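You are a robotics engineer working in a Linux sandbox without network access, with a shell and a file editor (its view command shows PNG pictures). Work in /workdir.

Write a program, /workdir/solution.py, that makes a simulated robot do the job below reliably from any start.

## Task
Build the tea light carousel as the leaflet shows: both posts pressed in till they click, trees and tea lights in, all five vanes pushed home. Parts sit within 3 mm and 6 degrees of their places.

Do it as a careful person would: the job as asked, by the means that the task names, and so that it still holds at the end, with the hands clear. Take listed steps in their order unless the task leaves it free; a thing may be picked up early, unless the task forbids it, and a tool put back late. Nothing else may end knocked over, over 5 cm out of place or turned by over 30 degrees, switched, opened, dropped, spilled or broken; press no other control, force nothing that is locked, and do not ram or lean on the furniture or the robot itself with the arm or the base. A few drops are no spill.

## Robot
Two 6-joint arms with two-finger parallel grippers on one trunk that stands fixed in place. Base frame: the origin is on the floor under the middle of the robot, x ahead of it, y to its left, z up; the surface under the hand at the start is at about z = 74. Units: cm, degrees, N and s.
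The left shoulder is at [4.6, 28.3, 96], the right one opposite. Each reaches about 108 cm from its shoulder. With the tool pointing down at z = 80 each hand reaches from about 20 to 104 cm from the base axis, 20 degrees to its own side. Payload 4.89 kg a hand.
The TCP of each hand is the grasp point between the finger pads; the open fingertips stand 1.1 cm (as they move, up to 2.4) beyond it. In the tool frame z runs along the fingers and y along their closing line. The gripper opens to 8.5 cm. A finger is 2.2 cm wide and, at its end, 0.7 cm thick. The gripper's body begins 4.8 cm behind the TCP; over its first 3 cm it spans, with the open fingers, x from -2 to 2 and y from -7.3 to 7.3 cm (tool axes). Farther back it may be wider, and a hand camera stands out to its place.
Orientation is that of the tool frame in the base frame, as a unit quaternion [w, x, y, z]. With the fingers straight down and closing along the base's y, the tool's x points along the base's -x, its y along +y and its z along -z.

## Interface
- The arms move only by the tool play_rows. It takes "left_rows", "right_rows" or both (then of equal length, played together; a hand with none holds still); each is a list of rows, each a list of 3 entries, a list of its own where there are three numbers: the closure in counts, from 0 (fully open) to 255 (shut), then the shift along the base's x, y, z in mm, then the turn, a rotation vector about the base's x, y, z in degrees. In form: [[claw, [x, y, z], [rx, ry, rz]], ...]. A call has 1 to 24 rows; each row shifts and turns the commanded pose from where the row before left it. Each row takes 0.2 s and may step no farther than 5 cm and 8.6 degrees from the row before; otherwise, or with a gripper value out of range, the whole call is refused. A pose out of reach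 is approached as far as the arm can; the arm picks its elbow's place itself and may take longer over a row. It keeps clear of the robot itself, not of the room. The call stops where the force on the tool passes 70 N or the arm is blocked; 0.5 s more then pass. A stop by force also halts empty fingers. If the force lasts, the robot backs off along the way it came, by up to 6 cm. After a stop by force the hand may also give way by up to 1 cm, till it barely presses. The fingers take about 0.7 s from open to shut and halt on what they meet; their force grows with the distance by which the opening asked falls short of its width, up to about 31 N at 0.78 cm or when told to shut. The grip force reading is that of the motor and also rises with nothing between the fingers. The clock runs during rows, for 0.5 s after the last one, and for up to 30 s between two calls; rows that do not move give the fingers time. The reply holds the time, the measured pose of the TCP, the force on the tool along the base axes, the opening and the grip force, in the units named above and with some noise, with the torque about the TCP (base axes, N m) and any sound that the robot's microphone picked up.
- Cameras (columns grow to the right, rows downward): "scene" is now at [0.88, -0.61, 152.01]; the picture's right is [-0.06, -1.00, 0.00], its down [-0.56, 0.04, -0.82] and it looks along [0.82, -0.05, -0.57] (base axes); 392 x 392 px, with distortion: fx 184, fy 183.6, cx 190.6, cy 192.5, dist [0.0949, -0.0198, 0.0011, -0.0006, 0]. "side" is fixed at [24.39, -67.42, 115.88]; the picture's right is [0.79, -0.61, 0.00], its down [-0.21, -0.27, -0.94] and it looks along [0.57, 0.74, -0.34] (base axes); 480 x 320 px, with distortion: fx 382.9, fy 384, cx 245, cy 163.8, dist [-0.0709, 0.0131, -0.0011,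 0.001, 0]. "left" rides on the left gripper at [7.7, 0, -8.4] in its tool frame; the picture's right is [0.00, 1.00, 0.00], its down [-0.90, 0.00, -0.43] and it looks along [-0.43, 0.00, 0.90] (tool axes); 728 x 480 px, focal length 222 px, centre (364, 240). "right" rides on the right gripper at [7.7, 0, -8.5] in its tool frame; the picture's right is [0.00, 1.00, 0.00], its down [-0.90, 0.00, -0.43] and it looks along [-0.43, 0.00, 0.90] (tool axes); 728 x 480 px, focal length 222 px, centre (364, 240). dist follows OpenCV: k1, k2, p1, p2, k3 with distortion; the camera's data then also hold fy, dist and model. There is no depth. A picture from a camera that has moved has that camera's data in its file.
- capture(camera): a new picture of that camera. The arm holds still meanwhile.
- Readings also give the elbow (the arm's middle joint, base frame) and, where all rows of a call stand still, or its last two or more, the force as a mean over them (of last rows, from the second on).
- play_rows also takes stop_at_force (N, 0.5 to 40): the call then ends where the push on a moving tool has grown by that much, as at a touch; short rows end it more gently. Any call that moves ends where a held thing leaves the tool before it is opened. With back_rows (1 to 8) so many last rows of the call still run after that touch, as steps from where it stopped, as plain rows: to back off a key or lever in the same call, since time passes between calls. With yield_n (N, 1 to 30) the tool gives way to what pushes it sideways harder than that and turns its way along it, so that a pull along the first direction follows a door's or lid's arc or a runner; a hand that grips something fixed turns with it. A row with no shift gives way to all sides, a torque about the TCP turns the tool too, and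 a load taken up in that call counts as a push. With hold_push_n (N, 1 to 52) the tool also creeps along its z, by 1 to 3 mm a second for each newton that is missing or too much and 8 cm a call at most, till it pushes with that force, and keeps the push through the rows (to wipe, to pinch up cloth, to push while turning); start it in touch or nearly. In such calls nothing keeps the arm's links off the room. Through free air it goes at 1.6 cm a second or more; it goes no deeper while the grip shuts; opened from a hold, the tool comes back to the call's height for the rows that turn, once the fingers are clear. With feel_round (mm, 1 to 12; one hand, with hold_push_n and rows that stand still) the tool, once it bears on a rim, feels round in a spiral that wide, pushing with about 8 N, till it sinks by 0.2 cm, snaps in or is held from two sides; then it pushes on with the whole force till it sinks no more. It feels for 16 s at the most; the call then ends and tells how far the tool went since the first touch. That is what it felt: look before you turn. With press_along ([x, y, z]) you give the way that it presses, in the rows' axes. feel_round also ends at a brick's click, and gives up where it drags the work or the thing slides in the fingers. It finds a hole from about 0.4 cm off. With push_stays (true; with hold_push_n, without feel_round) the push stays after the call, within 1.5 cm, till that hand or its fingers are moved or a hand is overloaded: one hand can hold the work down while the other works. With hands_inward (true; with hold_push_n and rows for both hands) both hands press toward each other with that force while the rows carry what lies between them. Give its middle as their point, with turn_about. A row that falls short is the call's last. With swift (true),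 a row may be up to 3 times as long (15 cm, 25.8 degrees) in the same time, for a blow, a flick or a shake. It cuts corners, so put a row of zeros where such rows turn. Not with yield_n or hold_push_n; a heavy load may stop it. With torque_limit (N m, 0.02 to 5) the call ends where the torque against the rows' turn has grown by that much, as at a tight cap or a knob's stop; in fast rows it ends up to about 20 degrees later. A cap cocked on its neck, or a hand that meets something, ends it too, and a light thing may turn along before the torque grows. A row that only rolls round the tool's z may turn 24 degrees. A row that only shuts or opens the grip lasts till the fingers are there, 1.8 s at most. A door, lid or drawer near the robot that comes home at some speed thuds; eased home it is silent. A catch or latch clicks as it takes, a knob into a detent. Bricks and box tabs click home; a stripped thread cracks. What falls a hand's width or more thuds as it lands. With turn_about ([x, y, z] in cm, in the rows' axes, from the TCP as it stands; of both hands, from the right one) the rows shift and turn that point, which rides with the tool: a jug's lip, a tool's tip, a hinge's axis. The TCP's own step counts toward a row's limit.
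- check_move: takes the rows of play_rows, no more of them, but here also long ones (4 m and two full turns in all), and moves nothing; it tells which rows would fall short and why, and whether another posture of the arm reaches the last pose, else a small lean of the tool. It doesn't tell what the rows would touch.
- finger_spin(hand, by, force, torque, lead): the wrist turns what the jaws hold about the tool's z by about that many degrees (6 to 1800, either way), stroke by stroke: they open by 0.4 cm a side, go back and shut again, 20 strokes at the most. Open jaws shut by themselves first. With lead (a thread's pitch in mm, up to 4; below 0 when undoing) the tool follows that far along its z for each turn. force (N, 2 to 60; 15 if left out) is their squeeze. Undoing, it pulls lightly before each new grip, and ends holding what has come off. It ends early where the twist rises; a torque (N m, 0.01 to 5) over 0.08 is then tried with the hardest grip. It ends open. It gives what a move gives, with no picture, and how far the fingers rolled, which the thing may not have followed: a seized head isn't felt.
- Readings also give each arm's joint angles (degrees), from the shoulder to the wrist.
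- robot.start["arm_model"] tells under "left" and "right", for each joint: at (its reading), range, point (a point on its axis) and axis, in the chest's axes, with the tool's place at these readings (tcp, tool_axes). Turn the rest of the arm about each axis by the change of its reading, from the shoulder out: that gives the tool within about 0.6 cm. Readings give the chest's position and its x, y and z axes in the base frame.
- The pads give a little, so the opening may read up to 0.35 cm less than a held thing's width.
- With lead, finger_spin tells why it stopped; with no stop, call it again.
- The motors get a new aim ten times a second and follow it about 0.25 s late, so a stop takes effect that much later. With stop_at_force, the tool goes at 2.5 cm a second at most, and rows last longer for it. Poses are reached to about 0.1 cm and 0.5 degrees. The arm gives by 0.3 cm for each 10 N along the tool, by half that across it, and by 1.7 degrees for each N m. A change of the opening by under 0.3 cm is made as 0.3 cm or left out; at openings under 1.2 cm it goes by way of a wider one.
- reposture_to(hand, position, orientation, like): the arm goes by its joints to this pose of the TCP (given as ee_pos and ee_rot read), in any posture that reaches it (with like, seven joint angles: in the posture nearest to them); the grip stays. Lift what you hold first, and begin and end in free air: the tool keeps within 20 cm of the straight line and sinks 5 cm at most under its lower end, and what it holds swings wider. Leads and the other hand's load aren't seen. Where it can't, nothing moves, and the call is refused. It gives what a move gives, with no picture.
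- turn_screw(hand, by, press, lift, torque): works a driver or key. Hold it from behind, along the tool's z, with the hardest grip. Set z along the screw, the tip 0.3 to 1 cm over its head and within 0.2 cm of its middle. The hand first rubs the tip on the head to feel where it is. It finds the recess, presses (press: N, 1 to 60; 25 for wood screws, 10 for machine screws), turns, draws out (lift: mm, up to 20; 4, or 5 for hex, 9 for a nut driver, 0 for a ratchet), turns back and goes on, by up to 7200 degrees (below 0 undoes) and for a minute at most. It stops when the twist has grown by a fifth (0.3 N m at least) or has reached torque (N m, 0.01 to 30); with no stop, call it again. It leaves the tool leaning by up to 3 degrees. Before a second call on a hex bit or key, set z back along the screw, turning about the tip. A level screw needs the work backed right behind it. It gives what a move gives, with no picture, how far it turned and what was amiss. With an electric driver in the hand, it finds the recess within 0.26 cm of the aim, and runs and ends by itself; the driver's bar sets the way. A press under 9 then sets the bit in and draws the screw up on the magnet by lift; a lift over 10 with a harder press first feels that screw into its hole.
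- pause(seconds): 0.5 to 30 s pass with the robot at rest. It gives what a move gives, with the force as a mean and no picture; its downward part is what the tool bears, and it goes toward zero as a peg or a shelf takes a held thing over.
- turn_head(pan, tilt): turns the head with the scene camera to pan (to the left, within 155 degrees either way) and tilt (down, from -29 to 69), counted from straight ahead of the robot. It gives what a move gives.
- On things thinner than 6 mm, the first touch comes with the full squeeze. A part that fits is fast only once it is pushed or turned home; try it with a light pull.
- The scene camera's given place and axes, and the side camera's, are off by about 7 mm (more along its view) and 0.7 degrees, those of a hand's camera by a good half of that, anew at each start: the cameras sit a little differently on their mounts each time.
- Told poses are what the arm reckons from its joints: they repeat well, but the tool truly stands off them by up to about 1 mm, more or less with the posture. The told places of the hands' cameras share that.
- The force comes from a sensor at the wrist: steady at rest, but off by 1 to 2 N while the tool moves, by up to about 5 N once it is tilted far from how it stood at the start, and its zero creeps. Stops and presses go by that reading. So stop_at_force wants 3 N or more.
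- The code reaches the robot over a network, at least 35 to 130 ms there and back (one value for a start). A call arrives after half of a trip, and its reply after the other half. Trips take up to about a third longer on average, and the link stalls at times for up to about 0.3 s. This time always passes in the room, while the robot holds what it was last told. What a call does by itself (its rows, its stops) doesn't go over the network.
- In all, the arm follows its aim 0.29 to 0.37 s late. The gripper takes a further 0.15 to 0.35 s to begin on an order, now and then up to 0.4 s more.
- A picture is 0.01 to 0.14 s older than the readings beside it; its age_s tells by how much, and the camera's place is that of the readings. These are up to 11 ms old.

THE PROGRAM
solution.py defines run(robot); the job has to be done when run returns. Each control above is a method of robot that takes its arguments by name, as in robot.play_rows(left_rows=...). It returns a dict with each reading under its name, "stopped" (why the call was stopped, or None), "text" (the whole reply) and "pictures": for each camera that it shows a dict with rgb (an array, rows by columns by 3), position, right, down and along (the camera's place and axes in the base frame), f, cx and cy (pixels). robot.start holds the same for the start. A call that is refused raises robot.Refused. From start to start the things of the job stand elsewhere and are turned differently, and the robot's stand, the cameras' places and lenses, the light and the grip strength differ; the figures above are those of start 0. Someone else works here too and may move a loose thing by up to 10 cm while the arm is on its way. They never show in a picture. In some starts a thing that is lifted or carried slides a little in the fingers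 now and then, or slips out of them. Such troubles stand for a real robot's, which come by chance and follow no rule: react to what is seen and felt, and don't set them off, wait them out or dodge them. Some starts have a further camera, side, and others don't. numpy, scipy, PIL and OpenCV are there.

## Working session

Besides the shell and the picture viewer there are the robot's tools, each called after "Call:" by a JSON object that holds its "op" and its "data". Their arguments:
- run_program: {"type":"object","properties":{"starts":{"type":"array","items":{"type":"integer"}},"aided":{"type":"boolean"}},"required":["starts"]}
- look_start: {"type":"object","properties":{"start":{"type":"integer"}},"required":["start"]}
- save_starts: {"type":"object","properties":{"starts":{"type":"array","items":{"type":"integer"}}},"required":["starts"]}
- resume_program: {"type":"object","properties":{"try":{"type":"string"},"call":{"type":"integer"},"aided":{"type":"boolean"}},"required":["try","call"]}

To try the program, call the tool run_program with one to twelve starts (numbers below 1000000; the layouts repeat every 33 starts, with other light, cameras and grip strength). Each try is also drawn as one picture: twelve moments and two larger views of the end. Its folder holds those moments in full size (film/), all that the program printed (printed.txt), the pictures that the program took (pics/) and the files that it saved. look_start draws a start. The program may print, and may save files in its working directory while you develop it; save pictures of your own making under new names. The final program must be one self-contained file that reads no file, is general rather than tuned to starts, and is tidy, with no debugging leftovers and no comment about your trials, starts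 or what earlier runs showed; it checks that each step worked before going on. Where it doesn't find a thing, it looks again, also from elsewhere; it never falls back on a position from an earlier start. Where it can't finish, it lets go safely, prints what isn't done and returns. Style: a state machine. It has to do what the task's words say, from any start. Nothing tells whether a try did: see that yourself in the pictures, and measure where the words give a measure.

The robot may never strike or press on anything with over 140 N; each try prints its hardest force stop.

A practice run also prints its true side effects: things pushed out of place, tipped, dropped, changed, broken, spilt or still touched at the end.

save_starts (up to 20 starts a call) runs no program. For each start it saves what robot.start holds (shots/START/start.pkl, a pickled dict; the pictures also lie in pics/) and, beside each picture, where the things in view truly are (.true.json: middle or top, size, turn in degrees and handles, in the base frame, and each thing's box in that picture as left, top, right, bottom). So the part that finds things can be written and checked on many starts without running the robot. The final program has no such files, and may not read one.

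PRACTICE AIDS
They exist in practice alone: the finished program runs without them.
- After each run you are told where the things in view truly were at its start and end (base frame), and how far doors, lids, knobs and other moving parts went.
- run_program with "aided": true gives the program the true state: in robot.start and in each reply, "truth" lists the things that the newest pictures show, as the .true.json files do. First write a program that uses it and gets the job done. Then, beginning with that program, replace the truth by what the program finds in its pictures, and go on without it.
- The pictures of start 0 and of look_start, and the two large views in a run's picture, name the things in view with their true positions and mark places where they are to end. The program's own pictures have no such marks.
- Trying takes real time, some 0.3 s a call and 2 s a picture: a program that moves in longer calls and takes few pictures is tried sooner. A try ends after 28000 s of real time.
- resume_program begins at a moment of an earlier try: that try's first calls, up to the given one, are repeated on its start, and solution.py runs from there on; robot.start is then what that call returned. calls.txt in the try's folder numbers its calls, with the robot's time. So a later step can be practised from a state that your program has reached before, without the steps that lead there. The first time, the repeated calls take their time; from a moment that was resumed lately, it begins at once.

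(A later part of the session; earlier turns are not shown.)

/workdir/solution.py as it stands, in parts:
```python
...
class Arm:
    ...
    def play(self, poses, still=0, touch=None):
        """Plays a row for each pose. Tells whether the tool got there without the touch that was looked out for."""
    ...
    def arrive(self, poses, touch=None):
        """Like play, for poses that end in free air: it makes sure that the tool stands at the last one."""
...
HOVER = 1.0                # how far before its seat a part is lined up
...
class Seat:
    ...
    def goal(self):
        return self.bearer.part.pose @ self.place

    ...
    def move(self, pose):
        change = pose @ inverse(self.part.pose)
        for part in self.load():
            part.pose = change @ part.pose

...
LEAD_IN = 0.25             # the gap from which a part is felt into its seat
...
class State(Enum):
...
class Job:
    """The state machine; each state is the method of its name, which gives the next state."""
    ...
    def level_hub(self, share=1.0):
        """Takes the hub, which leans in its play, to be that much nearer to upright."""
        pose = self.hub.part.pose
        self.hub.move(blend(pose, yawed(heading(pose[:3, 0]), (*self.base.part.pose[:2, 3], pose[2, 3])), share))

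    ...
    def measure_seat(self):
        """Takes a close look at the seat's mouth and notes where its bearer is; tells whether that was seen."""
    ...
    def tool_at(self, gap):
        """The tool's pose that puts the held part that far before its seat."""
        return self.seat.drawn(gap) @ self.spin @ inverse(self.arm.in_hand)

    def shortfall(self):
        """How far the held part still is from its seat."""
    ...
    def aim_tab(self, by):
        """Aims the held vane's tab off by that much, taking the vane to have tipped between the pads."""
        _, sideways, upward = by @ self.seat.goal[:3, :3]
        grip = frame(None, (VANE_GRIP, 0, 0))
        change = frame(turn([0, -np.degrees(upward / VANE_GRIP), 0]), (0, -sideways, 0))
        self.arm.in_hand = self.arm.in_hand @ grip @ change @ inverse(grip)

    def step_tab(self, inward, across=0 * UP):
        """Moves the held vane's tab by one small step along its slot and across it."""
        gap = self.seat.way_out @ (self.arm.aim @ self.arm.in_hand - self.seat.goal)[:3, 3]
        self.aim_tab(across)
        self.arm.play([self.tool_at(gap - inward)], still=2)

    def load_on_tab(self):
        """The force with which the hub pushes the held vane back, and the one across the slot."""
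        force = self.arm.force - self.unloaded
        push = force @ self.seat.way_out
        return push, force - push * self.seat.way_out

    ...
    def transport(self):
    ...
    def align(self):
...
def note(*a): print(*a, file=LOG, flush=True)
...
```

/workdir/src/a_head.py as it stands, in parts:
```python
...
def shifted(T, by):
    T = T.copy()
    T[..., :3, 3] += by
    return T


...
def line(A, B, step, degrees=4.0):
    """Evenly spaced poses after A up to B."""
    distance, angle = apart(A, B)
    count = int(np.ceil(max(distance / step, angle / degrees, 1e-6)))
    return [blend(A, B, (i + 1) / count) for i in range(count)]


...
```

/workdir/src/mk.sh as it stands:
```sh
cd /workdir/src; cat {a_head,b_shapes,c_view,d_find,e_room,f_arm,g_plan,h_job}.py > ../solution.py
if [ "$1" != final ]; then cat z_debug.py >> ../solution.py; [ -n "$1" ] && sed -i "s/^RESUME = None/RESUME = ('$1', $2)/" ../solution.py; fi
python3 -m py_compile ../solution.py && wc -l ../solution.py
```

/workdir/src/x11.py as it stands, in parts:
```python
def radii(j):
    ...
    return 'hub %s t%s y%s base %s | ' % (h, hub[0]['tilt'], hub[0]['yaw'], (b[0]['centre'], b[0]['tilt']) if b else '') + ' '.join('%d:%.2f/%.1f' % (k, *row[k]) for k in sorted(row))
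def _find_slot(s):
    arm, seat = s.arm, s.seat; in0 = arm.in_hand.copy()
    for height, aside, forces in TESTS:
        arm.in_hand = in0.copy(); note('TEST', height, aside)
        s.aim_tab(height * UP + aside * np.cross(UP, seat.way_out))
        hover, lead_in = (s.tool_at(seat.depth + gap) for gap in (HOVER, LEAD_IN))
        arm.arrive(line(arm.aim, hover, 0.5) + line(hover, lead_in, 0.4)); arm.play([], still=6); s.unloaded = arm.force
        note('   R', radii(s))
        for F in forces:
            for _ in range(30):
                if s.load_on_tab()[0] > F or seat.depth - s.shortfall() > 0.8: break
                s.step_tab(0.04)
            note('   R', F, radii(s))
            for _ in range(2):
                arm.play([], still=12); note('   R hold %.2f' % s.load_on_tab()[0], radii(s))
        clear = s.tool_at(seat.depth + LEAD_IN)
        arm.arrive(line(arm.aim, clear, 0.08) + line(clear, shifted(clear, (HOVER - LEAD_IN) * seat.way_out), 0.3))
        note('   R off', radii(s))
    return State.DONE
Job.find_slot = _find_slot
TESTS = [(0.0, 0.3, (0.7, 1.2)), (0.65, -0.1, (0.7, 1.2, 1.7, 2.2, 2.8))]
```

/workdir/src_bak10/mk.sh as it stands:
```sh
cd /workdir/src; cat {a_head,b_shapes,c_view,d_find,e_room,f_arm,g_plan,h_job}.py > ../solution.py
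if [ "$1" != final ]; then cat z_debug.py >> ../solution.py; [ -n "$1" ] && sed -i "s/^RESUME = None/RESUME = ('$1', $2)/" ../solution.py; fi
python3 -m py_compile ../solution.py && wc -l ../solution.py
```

```bash
cd /workdir/src; python3 - <<'EOF'
s=open('x11.py').read()
head=s[:s.index('def _find_slot')]
open('x13.py','w').write(head+'''
def _find_slot(s):
    arm, seat = s.arm, s.seat; in0 = arm.in_hand.copy(); hub0 = s.hub.part.pose
    for off, hold in TESTS:
        arm.in_hand = in0.copy(); s.hub.move(hub0); note('TEST', off)
        s.aim_tab(off * seat.goal[:3, 2])
        hover, lead_in = (s.tool_at(seat.depth + gap) for gap in (HOVER, LEAD_IN))
        arm.arrive(line(arm.aim, hover, 0.5) + line(hover, lead_in, 0.4)); s.unloaded = arm.force
        note('   R', radii(s))
        poses = []
        for d, share in ((0.0, 0), (0.17, 0), (0.33, 0), (0.5, 0.35), (0.65, 0.8), (0.75, 1.25)):
            s.hub.move(hub0); s.level_hub(share); poses.append(s.tool_at(seat.depth - d))
        arm.play(poses, still=2)
        p, a = s.load_on_tab(); note('   T# d%.2f' % (seat.depth - s.shortfall()), 'F %.1f' % p, a)
        if p < 1.2:
            note('   R in', radii(s))
            for _ in range(4):
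                if s.load_on_tab()[0] < 1.2: s.step_tab(0.125)
                note('   R in', radii(s))
            for _ in range(hold):
                arm.play([], still=12); note('   R hold', radii(s))
        clear = s.tool_at(seat.depth + LEAD_IN + 0.2)
        arm.arrive(line(arm.aim, clear, 0.2) + line(clear, shifted(clear, (HOVER - LEAD_IN) * seat.way_out), 0.3))
        note('   R off', radii(s))
        s.hub.move(hub0); arm.in_hand = in0.copy(); s.measure_seat(); hub0 = s.hub.part.pose; s.transport(); s.align(); hub0 = s.hub.part.pose; in0 = arm.in_hand.copy()
    return State.DONE
Job.find_slot = _find_slot
TESTS = [(0.04, 3), (-0.06, 3), (0.14, 1), (0.04, 1)]
''')
EOF
grep -n "def blend" -A8 a_head.py; bash mk.sh 052_start30 597; cat x13.py >> ../solution.py
```

```text
59:def blend(A, B, share):
60-    R = turn(share * turn_of(B[:3, :3] @ A[:3, :3].T)) @ A[:3, :3]
61-    return frame(R, A[:3, 3] + share * (B[:3, 3] - A[:3, 3]))
62-
63-
64-def line(A, B, step, degrees=4.0):
65-    """Evenly spaced poses after A up to B."""
66-    distance, angle = apart(A, B)
67-    count = int(np.ceil(max(distance / step, angle / degrees, 1e-6)))
2495 ../solution.py
```

Call:
{"op": "resume_program", "data": {"try": "052_start30", "call": 597, "aided": true}}

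```text
start 30: the program ran to its end; ended at 1348 s after 107 calls; force stops 0; side effects: carousel vane is still touched; picture: runs/057_start30/film.png
truly, at the start (base frame, cm): carousel turntable middle [74.4, 19.0, 76.8], turned -90.0 degrees; wooden tree middle [73.1, 32.0, 77.5], turned -139.0 degrees; beeswax tea light middle [64.2, -15.4, 75.7], turned 142.0 degrees; wooden tree middle [76.1, 25.9, 77.5], turned -136.0 degrees; beeswax tea light middle [73.9, -37.7, 75.5], turned 41.0 degrees; carousel bridge middle [63.5, 3.3, 75.4], turned 81.0 degrees; carousel spindle middle [90.4, 26.0, 82.4], turned -90.0 degrees; carousel hub middle [78.4, -16.5, 75.9], turned -90.0 degrees; carousel vane middle [89.7, -17.5, 75.7], turned 0.0 degrees; carousel vane middle [89.7, -24.5, 75.7], turned 0.0 degrees; carousel vane middle [89.7, -31.5, 75.7], turned 0.0 degrees; carousel vane middle [78.7, -24.5, 75.7], turned 0.0 degrees; carousel vane middle [78.7, -31.5, 75.7], turned 0.0 degrees; carousel post middle [90.4, 33.0, 81.7], turned -90.0 degrees; carousel post middle [90.4, 19.0, 81.7], turned -90.0 degrees; carousel base middle [83.9, 0.0, 76.4], turned -90.0 degrees
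truly, at the end (base frame, cm): carousel turntable middle [83.9, 0.0, 78.6], turned -86.0 degrees; wooden tree middle [84.1, -2.9, 80.5], turned -166.0 degrees; beeswax tea light middle [90.7, 0.0, 77.7], turned 142.0 degrees; wooden tree middle [83.7, 2.9, 80.5], turned -152.0 degrees; beeswax tea light middle [77.0, 0.1, 77.7], turned 89.0 degrees; carousel bridge middle [83.8, 0.1, 88.4], turned 90.0 degrees; carousel spindle middle [83.8, 0.1, 86.2], turned -102.0 degrees; carousel hub middle [83.6, 0.3, 93.4], turned 13.0 degrees; carousel vane middle [80.0, -3.7, 93.4], turned -133.0 degrees; carousel vane middle [87.6, -6.2, 94.0], turned -60.0 degrees; carousel vane middle [84.4, 6.0, 92.6], turned 82.0 degrees; carousel vane middle [89.1, 1.4, 93.3], turned 10.0 degrees; carousel vane middle [78.6, 2.6, 92.8], turned 155.0 degrees; carousel post middle [83.9, -7.2, 82.4], turned -114.0 degrees; carousel post middle [83.9, 7.2, 82.4], turned -102.0 degrees; carousel base middle [83.9, 0.0, 76.4], turned -90.0 degrees
calls 704 sim 1348 real 473
```

```bash
cd /workdir/src; grep -E "TEST| R |T#|thud" ../runs/057_start30/log.txt | sed -e 's/  */ /g' -e 's/base ([^)]*)//' | cut -c1-170
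```

```text
TEST 0.04
 R hub [83.8 0.3 93.4] t5 y14.0  | 13:5.54/-0.3 85:5.48/-0.8 158:5.42/-0.6 230:5.39/0.1 301:6.94/0.6
 T# d0.75 F 0.1 [-0.11 -0.08 0.38]
 R in hub [84. -0.1 93.4] t2 y12.0  | 12:5.52/-0.3 84:5.75/-0.4 154:5.55/-0.3 227:5.38/-0.1 301:5.83/-0.1
 T#620 d0.88 z-0.05 s-0.11 F(0.0 -0.2 0.4)
 R in hub [83.9 0. 93.4] t2 y12.0  | 12:5.52/-0.3 84:5.75/-0.4 154:5.55/-0.3 227:5.38/-0.1 301:5.83/-0.1
 T#622 d0.94 z-0.07 s-0.06 F(0.1 -0.2 0.4)
 R in hub [83.8 0.1 93.4] t2 y12.0  | 11:5.62/-0.3 83:5.76/-0.4 154:5.55/-0.3 227:5.31/-0.1 302:5.88/-0.1
 T#624 d1.13 z-0.07 s-0.03 F(0.1 -0.0 0.1)
 R in hub [83.8 0.3 93.4] t1 y13.0  | 12:5.52/-0.3 85:5.64/-0.4 156:5.60/-0.3 228:5.38/-0.1 301:5.83/-0.1
 T#626 d1.28 z-0.06 s-0.08 F(0.6 0.2 0.4)
 R in hub [83.7 0.3 93.4] t1 y13.0  | 12:5.52/-0.3 84:5.75/-0.4 155:5.51/-0.3 228:5.38/-0.1 301:5.75/-0.1
 R hold hub [83.7 0.3 93.4] t1 y13.0  | 12:5.52/-0.3 84:5.75/-0.4 155:5.51/-0.3 228:5.38/-0.1 301:5.75/-0.1
 R hold hub [83.7 0.3 93.4] t1 y13.0  | 12:5.52/-0.3 84:5.75/-0.4 155:5.51/-0.3 228:5.38/-0.1 301:5.75/-0.1
 R hold hub [83.7 0.3 93.4] t1 y13.0  | 12:5.52/-0.3 83:5.76/-0.4 155:5.51/-0.3 228:5.38/-0.1 301:5.75/-0.1
 R off hub [83.7 0.3 93.4] t4 y12.0  | 10:5.49/-0.1 83:5.69/-0.7 155:5.53/-0.5 227:5.45/0.0 302:8.22/-0.1
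TEST -0.06
 R hub [83.7 0.3 93.4] t4 y12.0  | 10:5.49/-0.1 83:5.69/-0.7 155:5.53/-0.5 227:5.45/0.0 299:7.00/0.5
 T# d0.72 F -0.4 [-0.02 -0.02 0.14]
 R in hub [83.8 0.2 93.4] t0 y12.0  | 10:5.50/-0.2 82:5.66/-0.3 154:5.55/-0.2 227:5.38/-0.2 299:6.18/-0.1
 T#647 d0.87 z-0.12 s-0.12 F(-0.0 0.1 0.5)
 R in hub [83.7 0.3 93.4] t1 y12.0  | 9:5.48/-0.3 82:5.66/-0.3 154:5.55/-0.2 227:5.45/-0.1 299:6.18/0.0
 T#649 d0.94 z-0.13 s-0.05 F(0.2 0.2 0.4)
 R in hub [83.7 0.3 93.4] t1 y12.0  | 10:5.50/-0.3 83:5.75/-0.3 155:5.51/-0.2 227:5.45/-0.1 300:6.09/0.0
 T#651 d1.11 z-0.13 s-0.07 F(0.3 0.2 0.4)
 R in hub [83.7 0.3 93.4] t1 y12.0  | 10:5.50/-0.3 82:5.67/-0.4 154:5.55/-0.2 227:5.45/-0.1 299:5.95/0.0
 T#653 d1.18 z-0.12 s-0.06 F(0.3 0.1 0.2)
 R in hub [83.7 0.3 93.4] t1 y13.0  | 12:5.52/-0.3 83:5.76/-0.4 155:5.51/-0.2 228:5.38/-0.1 300:5.87/0.0
 R hold hub [83.7 0.3 93.4] t1 y13.0  | 12:5.52/-0.3 83:5.76/-0.4 155:5.51/-0.2 228:5.38/-0.1 300:5.87/0.0
 R hold hub [83.7 0.3 93.4] t1 y13.0  | 12:5.52/-0.3 83:5.76/-0.4 155:5.51/-0.2 228:5.38/-0.1 300:5.87/0.0
 R hold hub [83.7 0.3 93.4] t1 y13.0  | 12:5.52/-0.3 83:5.76/-0.4 155:5.51/-0.2 228:5.38/-0.1 300:5.87/0.0
 R off hub [83.7 0.1 93.4] t2 y11.0  | 10:5.59/-0.2 81:5.79/-0.5 153:5.52/-0.4 227:5.38/-0.1 300:8.11/-0.1
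TEST 0.14
 R hub [83.7 0.1 93.4] t2 y11.0  | 10:5.59/-0.2 81:5.79/-0.5 153:5.52/-0.4 227:5.38/-0.1 299:6.85/0.1
 T# d0.72 F -0.1 [-0.08 -0.05 -0.01]
 R in hub [83.7 0.3 93.4] t2 y10.0  | 9:5.48/-0.2 80:5.71/-0.5 153:5.52/-0.4 225:5.37/-0.1 299:6.31/0.0
 T#674 d0.86 z-0.02 s-0.18 F(-0.3 -0.0 0.2)
 R in hub [83.6 0.3 93.4] t2 y10.0  | 9:5.58/-0.2 80:5.81/-0.5 153:5.52/-0.4 226:5.30/-0.1 300:6.23/0.0
 T#676 d0.97 z-0.06 s-0.13 F(-0.4 0.1 0.3)
 R in hub [83.6 0.3 93.4] t2 y11.0  | 10:5.59/-0.2 81:5.79/-0.5 154:5.47/-0.4 227:5.38/-0.1 300:6.14/0.0
 T#678 d1.08 z-0.04 s-0.16 F(-0.2 0.3 0.2)
 R in hub [83.6 0.3 93.4] t2 y11.0  | 9:5.58/-0.3 81:5.79/-0.5 153:5.51/-0.3 227:5.38/0.0 300:6.00/0.0
 T#680 d1.23 z-0.05 s-0.19 F(-0.2 0.4 0.0)
 R in hub [83.6 0.3 93.4] t2 y11.0  | 9:5.58/-0.3 81:5.80/-0.6 153:5.51/-0.3 225:5.37/0.0 300:5.87/0.0
 R hold hub [83.6 0.3 93.4] t2 y11.0  | 9:5.58/-0.3 81:5.80/-0.6 153:5.51/-0.3 225:5.37/0.0 300:5.87/0.0
 R off hub [83.6 0.3 93.4] t5 y10.0  | 8:5.56/0.0 80:5.73/-0.7 153:5.53/-0.6 227:5.38/0.0 300:8.29/-0.1
TEST 0.04
 R hub [83.6 0.3 93.4] t5 y10.0  | 8:5.56/0.0 80:5.73/-0.7 153:5.53/-0.6 227:5.38/0.0 298:6.95/0.5
 T# d0.66 F 3.1 [-0.23 -0.13 0.08]
 R off hub [83.6 0.3 93.4] t6 y13.0  | 11:5.61/-0.1 82:5.81/-0.8 155:5.54/-0.6 228:5.38/0.0 299:8.24/-0.3
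```

```bash
cd /workdir/src; ls; wc -l [a-h]_*.py; cat x13.py; cat mk.sh
```

```text
a_head.py
b_shapes.py
c_view.py
d_find.py
dev.py
e1.py
e2.py
e3.py
e4.py
e5.py
e6.py
e7.py
e8.py
e9.py
e_room.py
f_arm.py
g_plan.py
geo.py
h_job.py
lg.sh
mk.sh
mont.py
pr.sh
rep.py
show.py
sub.py
t1.py
t_a.py
t_al.py
t_b.py
t_b27.py
t_bear.py
t_cal.py
t_cal2.py
t_cal3.py
t_col.py
t_creep.py
t_f1.py
t_find.py
t_g1.py
t_g2.py
t_geo.py
t_h.py
t_h2.py
t_h3.py
t_hub2.py
t_ik.py
t_ik2.py
t_ins.py
t_l1.py
t_l2.py
t_lay.py
t_level.py
t_nudge.py
t_out.py
t_pf.py
t_plan.py
t_push.py
t_rack.py
t_rad.py
t_reach.py
t_route.py
t_route2.py
t_short.py
t_shove.py
t_sup.py
t_survey.py
t_sw.py
t_tab.py
t_tilt.py
t_v2.py
t_v3.py
t_v4.py
t_v5.py
t_vane.py
t_vane2.py
t_x.py
t_yaw.py
x10.py
x11.py
x12.py
x13.py
x2.py
x3.py
x4.py
x5.py
x6.py
x7.py
x8.py
x9.py
x_lib.py
x_lib2.py
x_lib3.py
z_debug.py
   165 a_head.py
   304 b_shapes.py
   282 c_view.py
   148 d_find.py
   161 e_room.py
   241 f_arm.py
   301 g_plan.py
   792 h_job.py
  2394 total

def radii(j):
    j.arm.robot.capture(camera=j.arm.hand); T = DBG['truth']; hub = [t for t in T if t['name'].endswith('hub')]
    if not hub: return 'no hub'
    h = np.array(hub[0]['centre']); row = {}
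    for t in T:
        if 'vane' in t['name'] and t['centre'][2] > 90:
            d = np.array(t['centre']) - h; row[round(np.degrees(np.arctan2(d[1], d[0]))) % 360] = (np.linalg.norm(d), d[2])
    b = [t for t in T if t['name'].endswith('base')]
    return 'hub %s t%s y%s base %s | ' % (h, hub[0]['tilt'], hub[0]['yaw'], (b[0]['centre'], b[0]['tilt']) if b else '') + ' '.join('%d:%.2f/%.1f' % (k, *row[k]) for k in sorted(row))

def _find_slot(s):
    arm, seat = s.arm, s.seat; in0 = arm.in_hand.copy(); hub0 = s.hub.part.pose
    for off, hold in TESTS:
        arm.in_hand = in0.copy(); s.hub.move(hub0); note('TEST', off)
        s.aim_tab(off * seat.goal[:3, 2])
        hover, lead_in = (s.tool_at(seat.depth + gap) for gap in (HOVER, LEAD_IN))
        arm.arrive(line(arm.aim, hover, 0.5) + line(hover, lead_in, 0.4)); s.unloaded = arm.force
        note('   R', radii(s))
        poses = []
        for d, share in ((0.0, 0), (0.17, 0), (0.33, 0), (0.5, 0.35), (0.65, 0.8), (0.75, 1.25)):
            s.hub.move(hub0); s.level_hub(share); poses.append(s.tool_at(seat.depth - d))
        arm.play(poses, still=2)
        p, a = s.load_on_tab(); note('   T# d%.2f' % (seat.depth - s.shortfall()), 'F %.1f' % p, a)
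        if p < 1.2:
            note('   R in', radii(s))
            for _ in range(4):
                if s.load_on_tab()[0] < 1.2: s.step_tab(0.125)
                note('   R in', radii(s))
            for _ in range(hold):
                arm.play([], still=12); note('   R hold', radii(s))
        clear = s.tool_at(seat.depth + LEAD_IN + 0.2)
        arm.arrive(line(arm.aim, clear, 0.2) + line(clear, shifted(clear, (HOVER - LEAD_IN) * seat.way_out), 0.3))
        note('   R off', radii(s))
        s.hub.move(hub0); arm.in_hand = in0.copy(); s.measure_seat(); hub0 = s.hub.part.pose; s.transport(); s.align(); hub0 = s.hub.part.pose; in0 = arm.in_hand.copy()
    return State.DONE
Job.find_slot = _find_slot
TESTS = [(0.04, 3), (-0.06, 3), (0.14, 1), (0.04, 1)]
cd /workdir/src; cat {a_head,b_shapes,c_view,d_find,e_room,f_arm,g_plan,h_job}.py > ../solution.py
if [ "$1" != final ]; then cat z_debug.py >> ../solution.py; [ -n "$1" ] && sed -i "s/^RESUME = None/RESUME = ('$1', $2)/" ../solution.py; fi
python3 -m py_compile ../solution.py && wc -l ../solution.py
```

```bash
cd /workdir/src; cat h_job.py | head -520
```

```text
# --------------------------------------------------------------------------- the job

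MAX_SETBACKS = 10          # in a row, without a further part going home
MAX_PUSHES = 7             # on one vane
MAX_STEPS, MAX_BINDS = 50, 8    # of a vane's tab on its way into the slot
TAB_STEP = 0.125
OVERVIEWS = ((55, 32, 106), (62, 20, 112), (50, 42, 112))
SURVEY_SPOTS = ((-18, 38), (-2, 33), (-2, 17), (-18, 20), (-18, 3), (-2, 2))
SURVEY_SHIFTS = ((0, 0, 30), (5, 6, 27), (-5, -4, 27))
SEARCH_ORDER = ("turntable", "bridge", "hub", "vane", "tree", "light", "post", "spindle")
PLAY = {"base": ((0.4, 0.4, 0.1), 0.03, 3.0), "turntable": (0.1, 0.5, 10.0),
        "spindle": (0.02, 0.3, 0.1), "hub": ((0.35, 0.35, 0.1), 3.0, 10.0)}
SLIPS = [frame(turn([0, angle, 0]), (x, 0, z)) for angle in (0, -10, 10) for x in (0, -0.6, 0.6) for z in (0, -0.6, 0.6)]
PEG_NUDGES = 0.13 * np.array(sorted(((i + j / 2, 0.87 * j) for i in range(-5, 6) for j in range(-2, 3)),
                                    key=lambda nudge: np.hypot(nudge[0] / 2.3 - 0.03, nudge[1]))[:23])
TAB_SWEEPS = ((0.05, -0.02, 0.0), (0.02, -0.04, 0.0), (0.3, -0.03, -0.45), (0.3, 0.12, -0.45), (0.45, -0.18, -0.45))    # top, aside, bottom
HUB_LEAN = 5.5             # the most that the hub leans in its play
DELICATE = ("light", "vane")                  # parts that bear only a very light push
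SHORTFALLS = {"tree": 0.35, "post": 0.45}     # a part that stops farther than this from its seat has missed it; else 0.3
LEAD_IN = 0.25             # the gap from which a part is felt into its seat
SLOT_BEARING = -58.0       # where the next slot is turned to
HANDY_BEARING = -90.0      # the middle of the right arm's range round the hub
LAST_BEARINGS = (-18.0, -90.0, -162.0)    # where the leaflet shows vanes


class State(Enum):
    FIND_BOARD = auto()    # take a first look over the table
    SURVEY = auto()        # take pictures of the whole board
    IDENTIFY = auto()      # find the base and the loose parts in them
    CALIBRATE = auto()     # find out how the cameras sit on the hands
    CHOOSE = auto()        # settle on the next part, its seat, the arm and the grasp
    AIM = auto()           # measure where the seat is
    FIND = auto()          # measure where the part is
    SHOVE = auto()         # slide a part that cannot be gripped into the open
    PICK = auto()          # grip the part and lift it
    TRANSPORT = auto()     # take it to just before its seat
    ALIGN = auto()         # line it up by a picture of both
    INSERT = auto()        # feel it into the seat
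    PRESS = auto()         # press a post in till it clicks
    FIND_SLOT = auto()     # slide a vane's tab over the hub till it sinks into the slot
    EASE_IN = auto()       # push the tab on, giving way wherever it binds
    WITHDRAW = auto()      # draw it back for another try
    AIM_ANEW = auto()      # measure the hub again, which a touch turns
    TURN_HUB = auto()      # turn the hub by the held vane, and push that home
    RELEASE = auto()       # let go and draw back
    PRESS_ON_TOP = auto()  # press a post that the grip could not
    CHECK = auto()         # see whether the part sits in its place
    PUSH_HOME = auto()     # push in a vane that the fitting of later ones has jolted
    GAUGE = auto()         # measure how far the vanes stand out of their slots
    INSPECT = auto()       # see whether all parts still do
    AFTER_DROP = auto()    # draw the empty fingers back from a part that has slipped out
    RECOVER = auto()       # get ready for a fresh look after a setback
    FINISH = auto()        # let go, get the hands out of the way and report
    DONE = auto()


class Job:
    """The state machine; each state is the method of its name, which gives the next state."""

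    def __init__(self, robot):
        self.robot, self.room = robot, Room()
        self.arms = [Arm(robot, hand, self.room) for hand in HANDS]
        self.seats = leaflet()
        self.base, self.hub = self.seats[0], self.seats[-1].bearer
        self.part = self.seat = self.plan = self.spin = self.aimed = self.unloaded = None
        self.views = []
        self.calibrated = False
        self.setbacks = self.misses = self.record = 0

    def run(self, state=State.FIND_BOARD):
        while state is not State.DONE:
            state = self.step(state)

    def step(self, state):
        try:
            return getattr(self, state.name.lower())()
        except (Setback, self.robot.Refused) as setback:
            print(f"{state.name}: {setback}")
            self.setbacks += 1
            if isinstance(setback, Dropped):
                self.arm.held = None
            if self.setbacks > MAX_SETBACKS + 2:
                return State.DONE if state is State.FINISH else State.FINISH
            return State.AFTER_DROP if isinstance(setback, Dropped) else State.RECOVER

    # ----------------------------------------------------------------------- helpers

    def use(self, arm):
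        """Makes arm the working one, with the other out of its way."""
        if arm is not self.arm:
            self.arm.park()
            self.arm = arm

    def loose(self, kind=None):
        built = self.base.load()
        return [part for part in self.room.parts if part not in built and kind in (None, part.kind)]

    def can_grip(self, part):
        return bool(cheapest(Plan(arm, part) for arm in self.arms))

    def forget(self, part):
        self.room.parts = self.room.others(part)

    def refit(self, seat, parts, views, prior, spins=(0,), sigmas=WIDE, least=RECOGNISED):
        """Fits some parts as one with a seat's part, whose load moves along; gives the share of their edges that are seen."""
        pose = seat.part.pose
        shape = Group([Thing(part.kind, inverse(pose) @ part.pose) for part in parts])
        pose, support = best_fit(shape, [pose @ yawed(angle) for angle in spins], views, prior, sigmas, self.room.others(*parts))
        if support > least:
            seat.move(pose)
        return support

    def locate(self, seat, views):
        """Measures where a part that bears others is; tells whether it was seen."""
        parts, play = seat.body(), leeway(*PLAY[seat.kind])
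        if seat is not self.hub:
            return self.refit(seat, parts, views, play) > RECOGNISED
        support = self.refit(seat, parts, views, play, range(-36, 36, 12), least=GLIMPSED)
        if 1 < len(parts) <= len(seat.borne):
            if support < 0.55:    # it may have spun farther
                support = max(support, self.refit(seat, parts, views, play, range(36, 324, 12), least=max(support + 0.05, GLIMPSED)))
            if support > RECOGNISED:
                self.refit(seat, [seat.part], views, leeway(0.15, 1.5, 0.7), sigmas=WIDE[2:])
        return support > RECOGNISED

    def level_hub(self, share=1.0):
        """Takes the hub, which leans in its play, to be that much nearer to upright."""
        pose = self.hub.part.pose
        self.hub.move(blend(pose, yawed(heading(pose[:3, 0]), (*self.base.part.pose[:2, 3], pose[2, 3])), share))

    def locate_bearer(self, seat, views):
        """Measures the base and what bears a seat, unless that is the spindle, hidden under the hub."""
        seen = self.locate(self.base, views)
        if seat.bearer is self.base or (seat.kind == "hub" and seat.part):
            return seen
        return self.locate(seat.bearer, views)

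    def measure_seat(self):
        """Takes a close look at the seat's mouth and notes where its bearer is; tells whether that was seen."""
        arm, seat = self.arm, self.seat
        spots = carry(seat.drawn(seat.depth), [(-POST_SPAN, 0, 0), (POST_SPAN, 0, 0)] if seat.kind == "bridge" else [(0, 0, 0)])
        views = arm.look(spots, 17.0, skip=seat.bearer.body(), slant=55.0 if seat.kind in ("hub", "vane") else 38.0)
        if arm.held:
            arm.held.pose = arm.pose @ arm.in_hand
        seen = self.locate_bearer(seat, views)
        self.aimed = seat.bearer.part.pose
        return seen

    def look_at(self, part, farther=0.0):
        slant = 55.0 if part.kind in ("post", "spindle", "hub") else 38.0
        return self.arm.look(part.middle[None], 12.5 + 0.9 * np.linalg.norm(part.half) + farther, skip=[part], slant=slant)

    def weigh_up_grip(self, view):
        """Measures how the held part sits between the pads: as it was gripped, unless the picture clearly says otherwise."""
        arm = self.arm
        pads = backed(view.tool, 0.7 - fingertip(arm.width))
        in_pads = inverse(pads) @ view.tool @ arm.as_gripped
        shape, others = Group([Thing(self.part.kind, in_pads)]), self.room.others(self.part)
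        pose, support = fit(shape, pads, [view], leeway((0.04, 0.02, 0.03), (0.3, 0.25), 0.3, pads), FINE, others)
        for shift, tip, starts, margin in ((0.12, 3.0, SLIPS[:1], 0.05), (0.25, 8.0, SLIPS, 0.12)):
            if support < CERTAIN + 0.05 or (self.misses and len(starts) == 1):
                prior = leeway((shift, 0.02, shift), (tip / 8, tip), tip / 8, pads)
                slipped, backing = max((fit(shape, pads, [view], prior, WIDE[1:], others, pads @ slip) for slip in starts), key=lambda result: result[1])
                if backing > max(support + margin, RECOGNISED):
                    pose, support = slipped, backing
                    arm.as_gripped = inverse(view.tool) @ pose @ in_pads
        arm.in_hand = inverse(view.tool) @ pose @ in_pads if support > 0.3 else arm.as_gripped
        self.part.pose = view.tool @ arm.in_hand

    def tool_at(self, gap):
        """The tool's pose that puts the held part that far before its seat."""
        return self.seat.drawn(gap) @ self.spin @ inverse(self.arm.in_hand)

    def shortfall(self):
        """How far the held part still is from its seat."""
        arm, seat = self.arm, self.seat
        self.part.pose, goal = arm.pose @ arm.in_hand, seat.goal
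        if seat.kind == "tree" and seat.bearer:    # the turntable tips under the push
            turntable = seat.bearer.part
            tip = np.concatenate([0.015 * UP, unit(np.cross(UP, (goal - turntable.pose)[:3, 3]))])
            tipped = [nudged(turntable.pose, angle * tip) for angle in (0, 4, 8)]
            pose, support = best_fit(turntable.shape, tipped, [arm.picture()], leeway(0.07, 2.0), WIDE[2:], self.room.others(turntable))
            goal = (pose if support > 0.55 else tipped[-1]) @ seat.place
        return seat.way_out @ (self.part.pose - goal)[:3, 3]

    def aim_tab(self, by):
        """Aims the held vane's tab off by that much, taking the vane to have tipped between the pads."""
        _, sideways, upward = by @ self.seat.goal[:3, :3]
        grip = frame(None, (VANE_GRIP, 0, 0))
        change = frame(turn([0, -np.degrees(upward / VANE_GRIP), 0]), (0, -sideways, 0))
        self.arm.in_hand = self.arm.in_hand @ grip @ change @ inverse(grip)

    def step_tab(self, inward, across=0 * UP):
        """Moves the held vane's tab by one small step along its slot and across it."""
        gap = self.seat.way_out @ (self.arm.aim @ self.arm.in_hand - self.seat.goal)[:3, 3]
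        self.aim_tab(across)
        self.arm.play([self.tool_at(gap - inward)], still=2)

    def load_on_tab(self):
        """The force with which the hub pushes the held vane back, and the one across the slot."""
        force = self.arm.force - self.unloaded
        push = force @ self.seat.way_out
        return push, force - push * self.seat.way_out

    def let_go(self):
        """Opens the fingers a little and draws them back."""
        arm = self.arm
        arm.held = None
        arm.relax()
        arm.grip(max(arm.width, HOLDS[self.part.kind].width) + SLACK)
        arm.slide(backed(arm.aim, APPROACH))

    def pushes_on(self, seat):
        """Each arm's best push on the outer end of a post or a vane."""
        end = (VANE_LENGTH + 3, 0, 0) if seat.kind == "vane" else (POST_LENGTH + 3) * UP
        return [Push(arm, seat.part, carry(seat.part.pose, end), -3 * seat.way_out, seat.kind == "vane") for arm in self.arms]

    def get_ready(self, pushes):
        """Takes the shut fingers to the start of the easiest of some pushes, and gives that."""
        for push in sorted(pushes, key=lambda push: push.cost + (push.arm is not self.arm)):
            if np.isfinite(push.cost):
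                self.use(push.arm)
                self.arm.grip(0)
                if self.arm.travel(push.tool):
                    return push
        raise Setback(f"the {pushes[0].part.kind} cannot be reached for a push")

    def sits_home(self, seat, views):
        """Looks for a seat's part near its place. Gives whether it is there, and its pose unless it was not seen."""
        part, others = seat.part, self.room.others(seat.part)
        play = leeway((0.1, 0.1, 0.005), 0.05) if seat.kind == "light" else leeway(0.06, 1.5)
        pose, support = fit(part.shape, seat.rest, views, play, WIDE[2:], others)
        if not seat.home or support < 0.5:
            elsewhere, backing = settle(part.kind, part.pose, views, others)
            if backing > support + 0.07:
                pose, support = elsewhere, backing
        return support > RECOGNISED and seat.holds(pose), pose if support > RECOGNISED else None

    def verify(self, seat):
        """Takes a close look at a seat's part, and tells whether it is home. If not, it is noted as loose or lost."""
        part = seat.part
        for farther in (0.0, 5.0):
            views = self.look_at(part, farther)
            self.locate_bearer(seat, views)
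            home, pose = self.sits_home(seat, views)
            if home:
                seat.home, part.pose = True, seat.rest if seat.tight else pose
                return True
        seat.home = False
        if pose is None:
            self.forget(part)
        else:
            part.pose = pose
        if pose is None or seat.kind != "vane" or seat.misfit(pose)[0] > SLOT_DEPTH:
            seat.vacate()
        return False

    def gauge_vanes(self):
        """Looks at the hub from above, and notes which of the fitted vanes stand out of their slots."""
        hub, others = self.hub.part, self.room.others
        views = self.arm.look(hub.middle[None], 21.0, skip=self.hub.load(), slant=30.0)
        supports = {seat: 0.0 for seat in self.hub.borne if seat.part}
        for seat in supports:
            seat.part.pose = seat.rest
        self.locate(self.base, views)
        seen = self.locate(self.hub, views)
        for _ in range(2):
            for seat in supports:
                guesses = [shifted(seat.rest, out * seat.way_out) for out in (0.0, 0.5, 1.0)]
                prior = leeway((0.3, 0.1, 0.1), (2.0, 1.5), 1.0, seat.rest)
                seat.part.pose, supports[seat] = best_fit(seat.part.shape, guesses, views, prior, WIDE[2:], others(seat.part))
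            hub.pose = fit(hub.shape, hub.pose, views, leeway(0.15, 0.05), WIDE[2:], others(hub))[0]
        if not seen and max(supports.values(), default=0.0) <= 0.55 and not self.verify(self.hub):
            return
        for seat, support in supports.items():
            allowed = min(0.13 + 0.03 * seat.pushes, 0.22) if len(supports) == len(self.hub.borne) else 0.35
            seat.home = support > 0.55 and seat.standout < allowed
        for seat, support in supports.items():
            if support <= 0.55:
                self.verify(seat)

    # ----------------------------------------------------------------------- finding things

    def find_board(self):
        self.views = []
        for arm in self.arms:
            arm.park()
        for arm in self.arms:
            self.use(arm)
            places = np.roll(OVERVIEWS, -self.setbacks, 0) * [1, arm.side, 1]
            views = arm.picture_from([frame(tool_turn(0, 10), place) for place in places])
            arm.eye.balance(views)
            self.views += views
        if not self.room.find_board(self.views):
            raise Setback("the board was not found")
        return State.SURVEY

    def survey(self):
        self.views = []
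        dx, dy, height = SURVEY_SHIFTS[self.setbacks % len(SURVEY_SHIFTS)]
        for arm in sorted(self.arms, key=lambda arm: arm is not self.arm):
            self.use(arm)
            arm.set_fingers(FULL_WIDTH)
            R, views = tool_turn(-10 * arm.side, 15), []
            for x, y in SURVEY_SPOTS:
                pose = frame(R, carry(self.room.board.pose, (x + dx, (y + dy) * arm.side, height)) - R @ MOUNT[:3, 3])
                views += arm.picture_from([shifted(pose, (-back, 0, up)) for back in (0, 4, 9, 15) for up in (0, 4, 8)])
            arm.eye.balance(views)
            self.views += views
        return State.IDENTIFY

    def identify(self):
        room, views = self.room, self.views
        votes = room.votes_round_board(views, 19.0, 46.0)
        if not self.calibrated:
            room.map_clutter(views)
            self.base.part = Thing("base", self.spot_base(votes))
            room.parts = [self.base.part]
            for kind in ("tree", "post"):
                room.identify(kind, 2, votes, views)
            return State.CALIBRATE
        self.follow_base(votes)
        for part in self.loose():
            self.forget(part)
            if room.settle(part, nearest(views, part.middle)) > CERTAIN and room.could_hold(part):
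                room.parts.append(part)
        missing = []
        for kind in SEARCH_ORDER:
            count = sum(seat.kind == kind and not seat.part for seat in self.seats) - len(self.loose(kind))
            if count and kind == "spindle":
                for view in views:
                    view.overlook(room.board, [part for part in room.parts if part.kind in ("bridge", "vane")])
                votes = room.votes_round_board(views, 19.0, 46.0)
            if count and len(room.identify(kind, count, votes, views)) < count:
                missing.append(kind)
        for seat in self.seats:
            if not seat.part and seat.bearer.part and seat.kind != "post":
                seat.part = next((part for part in self.loose(seat.kind) if seat.holds(part.pose)), None)
                seat.home = bool(seat.part)
        if missing and self.setbacks < 2:
            raise Setback("not found: " + ", ".join(missing))
        return State.CHOOSE

    def spot_base(self, votes):
        """The base's rough pose: the one among the places of its colours that shows the most of its edges."""
        fits = [fit(SHAPES["base"], pose, nearest(self.views, pose[:3, 3]), leeway(0.7, 0.03, 4.0), WIDE)
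                for pose in islice(votes.search("base"), 3)]
        pose, support = max(fits, key=lambda result: result[1], default=(None, 0.0))
        if support < 0.15:
            raise Setback("the base was not found")
        return frame(pose[:3, :3], (*pose[:2, 3], self.room.mat + BASE_RISE))

    def follow_base(self, votes):
        """Makes sure where the base is, also if it has been moved."""
        before = self.base.part.pose
        if self.locate(self.base, nearest(self.views, before[:3, 3])):
            return
        for pose in islice(votes.search("base"), 5):
            turned = wrap(heading(pose[:3, 0]) - heading(before[:3, 0]), 180)
            self.base.move(frame(turn([0, 0, turned]) @ before[:3, :3], (*pose[:2, 3], before[2, 3])))
            if self.locate(self.base, nearest(self.views, pose[:3, 3])):
                return
        self.base.move(before)
        raise Setback("the base was not found")

    def calibrate(self):
        base, heights = self.base.part, []
        for arm in sorted(self.arms, key=lambda arm: arm is not self.arm):
            self.use(arm)
            views = arm.look(carry(base.pose, [UP / 2]), 18.0, count=5, skip=[base], slant=30.0, rolling=True)
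            arm.eye.mount = MOUNT.copy()
            if len(views) < 4 or fit_mount(arm.eye, [base], views) < RECOGNISED:
                arm.eye.mount = MOUNT.copy()
                raise Setback("the base did not show as it should")
            heights.append(base.pose[2, 3])
        self.room.table = np.mean(heights) - BASE_RISE - MAT_RISE
        self.room.find_board(self.views)
        self.room.map_clutter(self.views)
        self.room.parts = [base]
        self.calibrated = self.base.home = True
        return State.IDENTIFY

    # ----------------------------------------------------------------------- planning

    def choose(self):
        seats = [seat for seat in self.seats if not seat.home]
        if not seats:
            return State.INSPECT
        seat, proud = seats[0], [seat for seat in seats if seat.part]
        if seat.kind == "vane":
            seat = max(proud, key=lambda seat: seat.standout) if proud else min(seats, key=lambda seat: abs(wrap(seat.bearing - HANDY_BEARING)))
        if self.setbacks >= MAX_SETBACKS or seat.pushes >= MAX_PUSHES:
            return State.FINISH
        if seat.part:
            self.seat = seat
            seat.pushes += 1
            if seat.pushes % 4 and cheapest(self.pushes_on(seat)):
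                return State.PUSH_HOME
            self.plan = cheapest(Plan(arm, seat.part, seat) for arm in self.arms)
        else:
            self.plan = self.plan_for([seat] if seat.kind == "vane" else [other for other in seats if other.kind == seat.kind])
        if not self.plan and seat.kind == "vane" and abs(wrap(SLOT_BEARING - seat.bearing)) > 20:
            self.plan = self.plan_to_turn(seat)
        if not self.plan:
            self.part = next((part for part in self.loose(seat.kind) if not self.can_grip(part)), None)
            if not self.part:
                raise Setback(f"there is no way to fit a {seat.kind}")
            self.use(min(self.arms, key=lambda arm: np.linalg.norm(arm.kinematics.shoulder - self.part.middle)))
            return State.FIND
        self.use(self.plan.arm)
        self.part, self.seat, self.misses = self.plan.part, self.plan.seat, 0
        return State.AIM if self.seat.bearer else State.FIND

    def plan_for(self, seats):
        """Pairs the loose parts with some like seats and gives a plan for the hardest pair that has one."""
        parts = self.loose(seats[0].kind)
        if not parts:
            raise Setback(f"no {seats[0].kind} was found")
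        plans = [[cheapest(Plan(arm, part, seat) for arm in self.arms) for seat in seats] for part in parts]
        costs = np.array([[plan.cost if plan else 1e3 for plan in row] for row in plans])
        for i, j in sorted(zip(*linear_sum_assignment(costs)), key=lambda pair: -costs[pair]):
            plan = plans[i][j] or self.plan_a_detour(parts[i], seats)
            if plan:
                return plan
        return None

    def plan_a_detour(self, part, seats):
        """A plan that puts a part down where it can be gripped in a way that suits one of the seats."""
        if all(np.isinf(delivery_strain(arm, part, HOLDS[part.kind].poses, seat)).all() for arm in self.arms for seat in seats):
            return None
        pose = part.pose
        for place in resting_places(self.room, part):
            first = cheapest(Plan(arm, part, place) for arm in self.arms)
            if first:
                part.pose = place.goal
                second = cheapest(Plan(arm, part, seat) for arm in self.arms for seat in seats)
                part.pose = pose
                if second:
                    return first
        return None

    def plan_to_turn(self, wanted):
        """A plan to grip the fitted vane that can bring the wanted slot farthest toward the arm."""
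        sense = np.sign(wrap(SLOT_BEARING - wanted.bearing))
        fitted = sorted((seat for seat in wanted.bearer.borne if seat.part), key=lambda seat: sense * wrap(seat.bearing - HANDY_BEARING))
        return next(filter(None, (cheapest([Plan(self.arms[1], seat.part, seat)]) for seat in fitted)), None)

    # ----------------------------------------------------------------------- fitting one part

    def aim(self):
        seat, self.views = self.seat, []
        if self.measure_seat():
            return State.PICK if seat.part else State.FIND
        if seat.kind != "vane":
            raise Setback(f"the {seat.bearer.kind} is not where it was")
        self.setbacks += 1
        return State.GAUGE

    def find(self):
        part = self.part
        expected = Thing(part.kind, part.pose)
        for farther in (0.0, 4.0):
            self.views = self.look_at(part, farther)
            support = self.room.settle(part, self.views)
            if support > 0.58 and self.room.could_hold(part):
                return State.PICK if self.plan else State.SHOVE
            if support < 0.35:
                break
        self.forget(part)
        self.room.phantoms.append(expected)
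        raise Setback(f"the {part.kind} is not where it was")

    def shove(self):
        part, rest = self.part, self.part.pose
        self.setbacks += 1
        if self.can_grip(part):
            return State.CHOOSE
        for spot, way in shoves(self.room, part):
            pushes = [Push(arm, part, spot, way) for arm in self.arms]
            part.pose = shifted(rest, way)
            helps = cheapest(pushes) and self.can_grip(part)
            part.pose = rest
            if helps:
                start, arm = self.get_ready(pushes).tool, self.arm
                arm.feel(shifted(start, way), 0.3, 10.0)
                back = shifted(arm.pose, -0.7 * unit(way))
                part.pose = shifted(rest, (back - start)[:3, 3])
                arm.arrive(line(arm.aim, back, 0.4) + line(back, shifted(back, APPROACH * UP), 1.0))
                self.room.settle(part, self.look_at(part, 3.0))
                return State.CHOOSE
        raise Setback(f"the {part.kind} cannot be gripped where it lies")

    def pick(self):
        arm, part, seat, hold = self.arm, self.part, self.seat, HOLDS[self.part.kind]
        plan = cheapest([Plan(arm, part, seat)])
        if not plan:
            self.setbacks += 1
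            return State.CHOOSE
        part.pose = plan.pose
        arm.set_fingers(hold.width + SLACK)
        if not arm.travel(backed(part.pose @ plan.grasp, APPROACH)):
            raise Setback(f"there is no clear way to the {part.kind}")
        view, others = arm.picture(), self.room.others(part)
        pose, support = fit(part.shape, part.pose, [view], leeway(0.1, 1.0), FINE, others)
        if support < 0.35:
            if not seat.part:
                self.forget(part)
            raise Setback(f"the {part.kind} is no longer there")
        part.pose = fit(part.shape, part.pose, self.views + [view], leeway(0.1, 1.0), FINE, others)[0]
        grasp = part.pose @ plan.grasp
        if not arm.feel(grasp, 0.4, 6.0) and apart(arm.pose, grasp)[0] > 0.3:
            self.room.bumps.append(grasp)
            arm.slide(backed(grasp, APPROACH))
            raise Setback(f"the fingers met something on their way to the {part.kind}")
        arm.grip(hold.closed)
        if not hold.least < arm.width < hold.width + 0.35:
```

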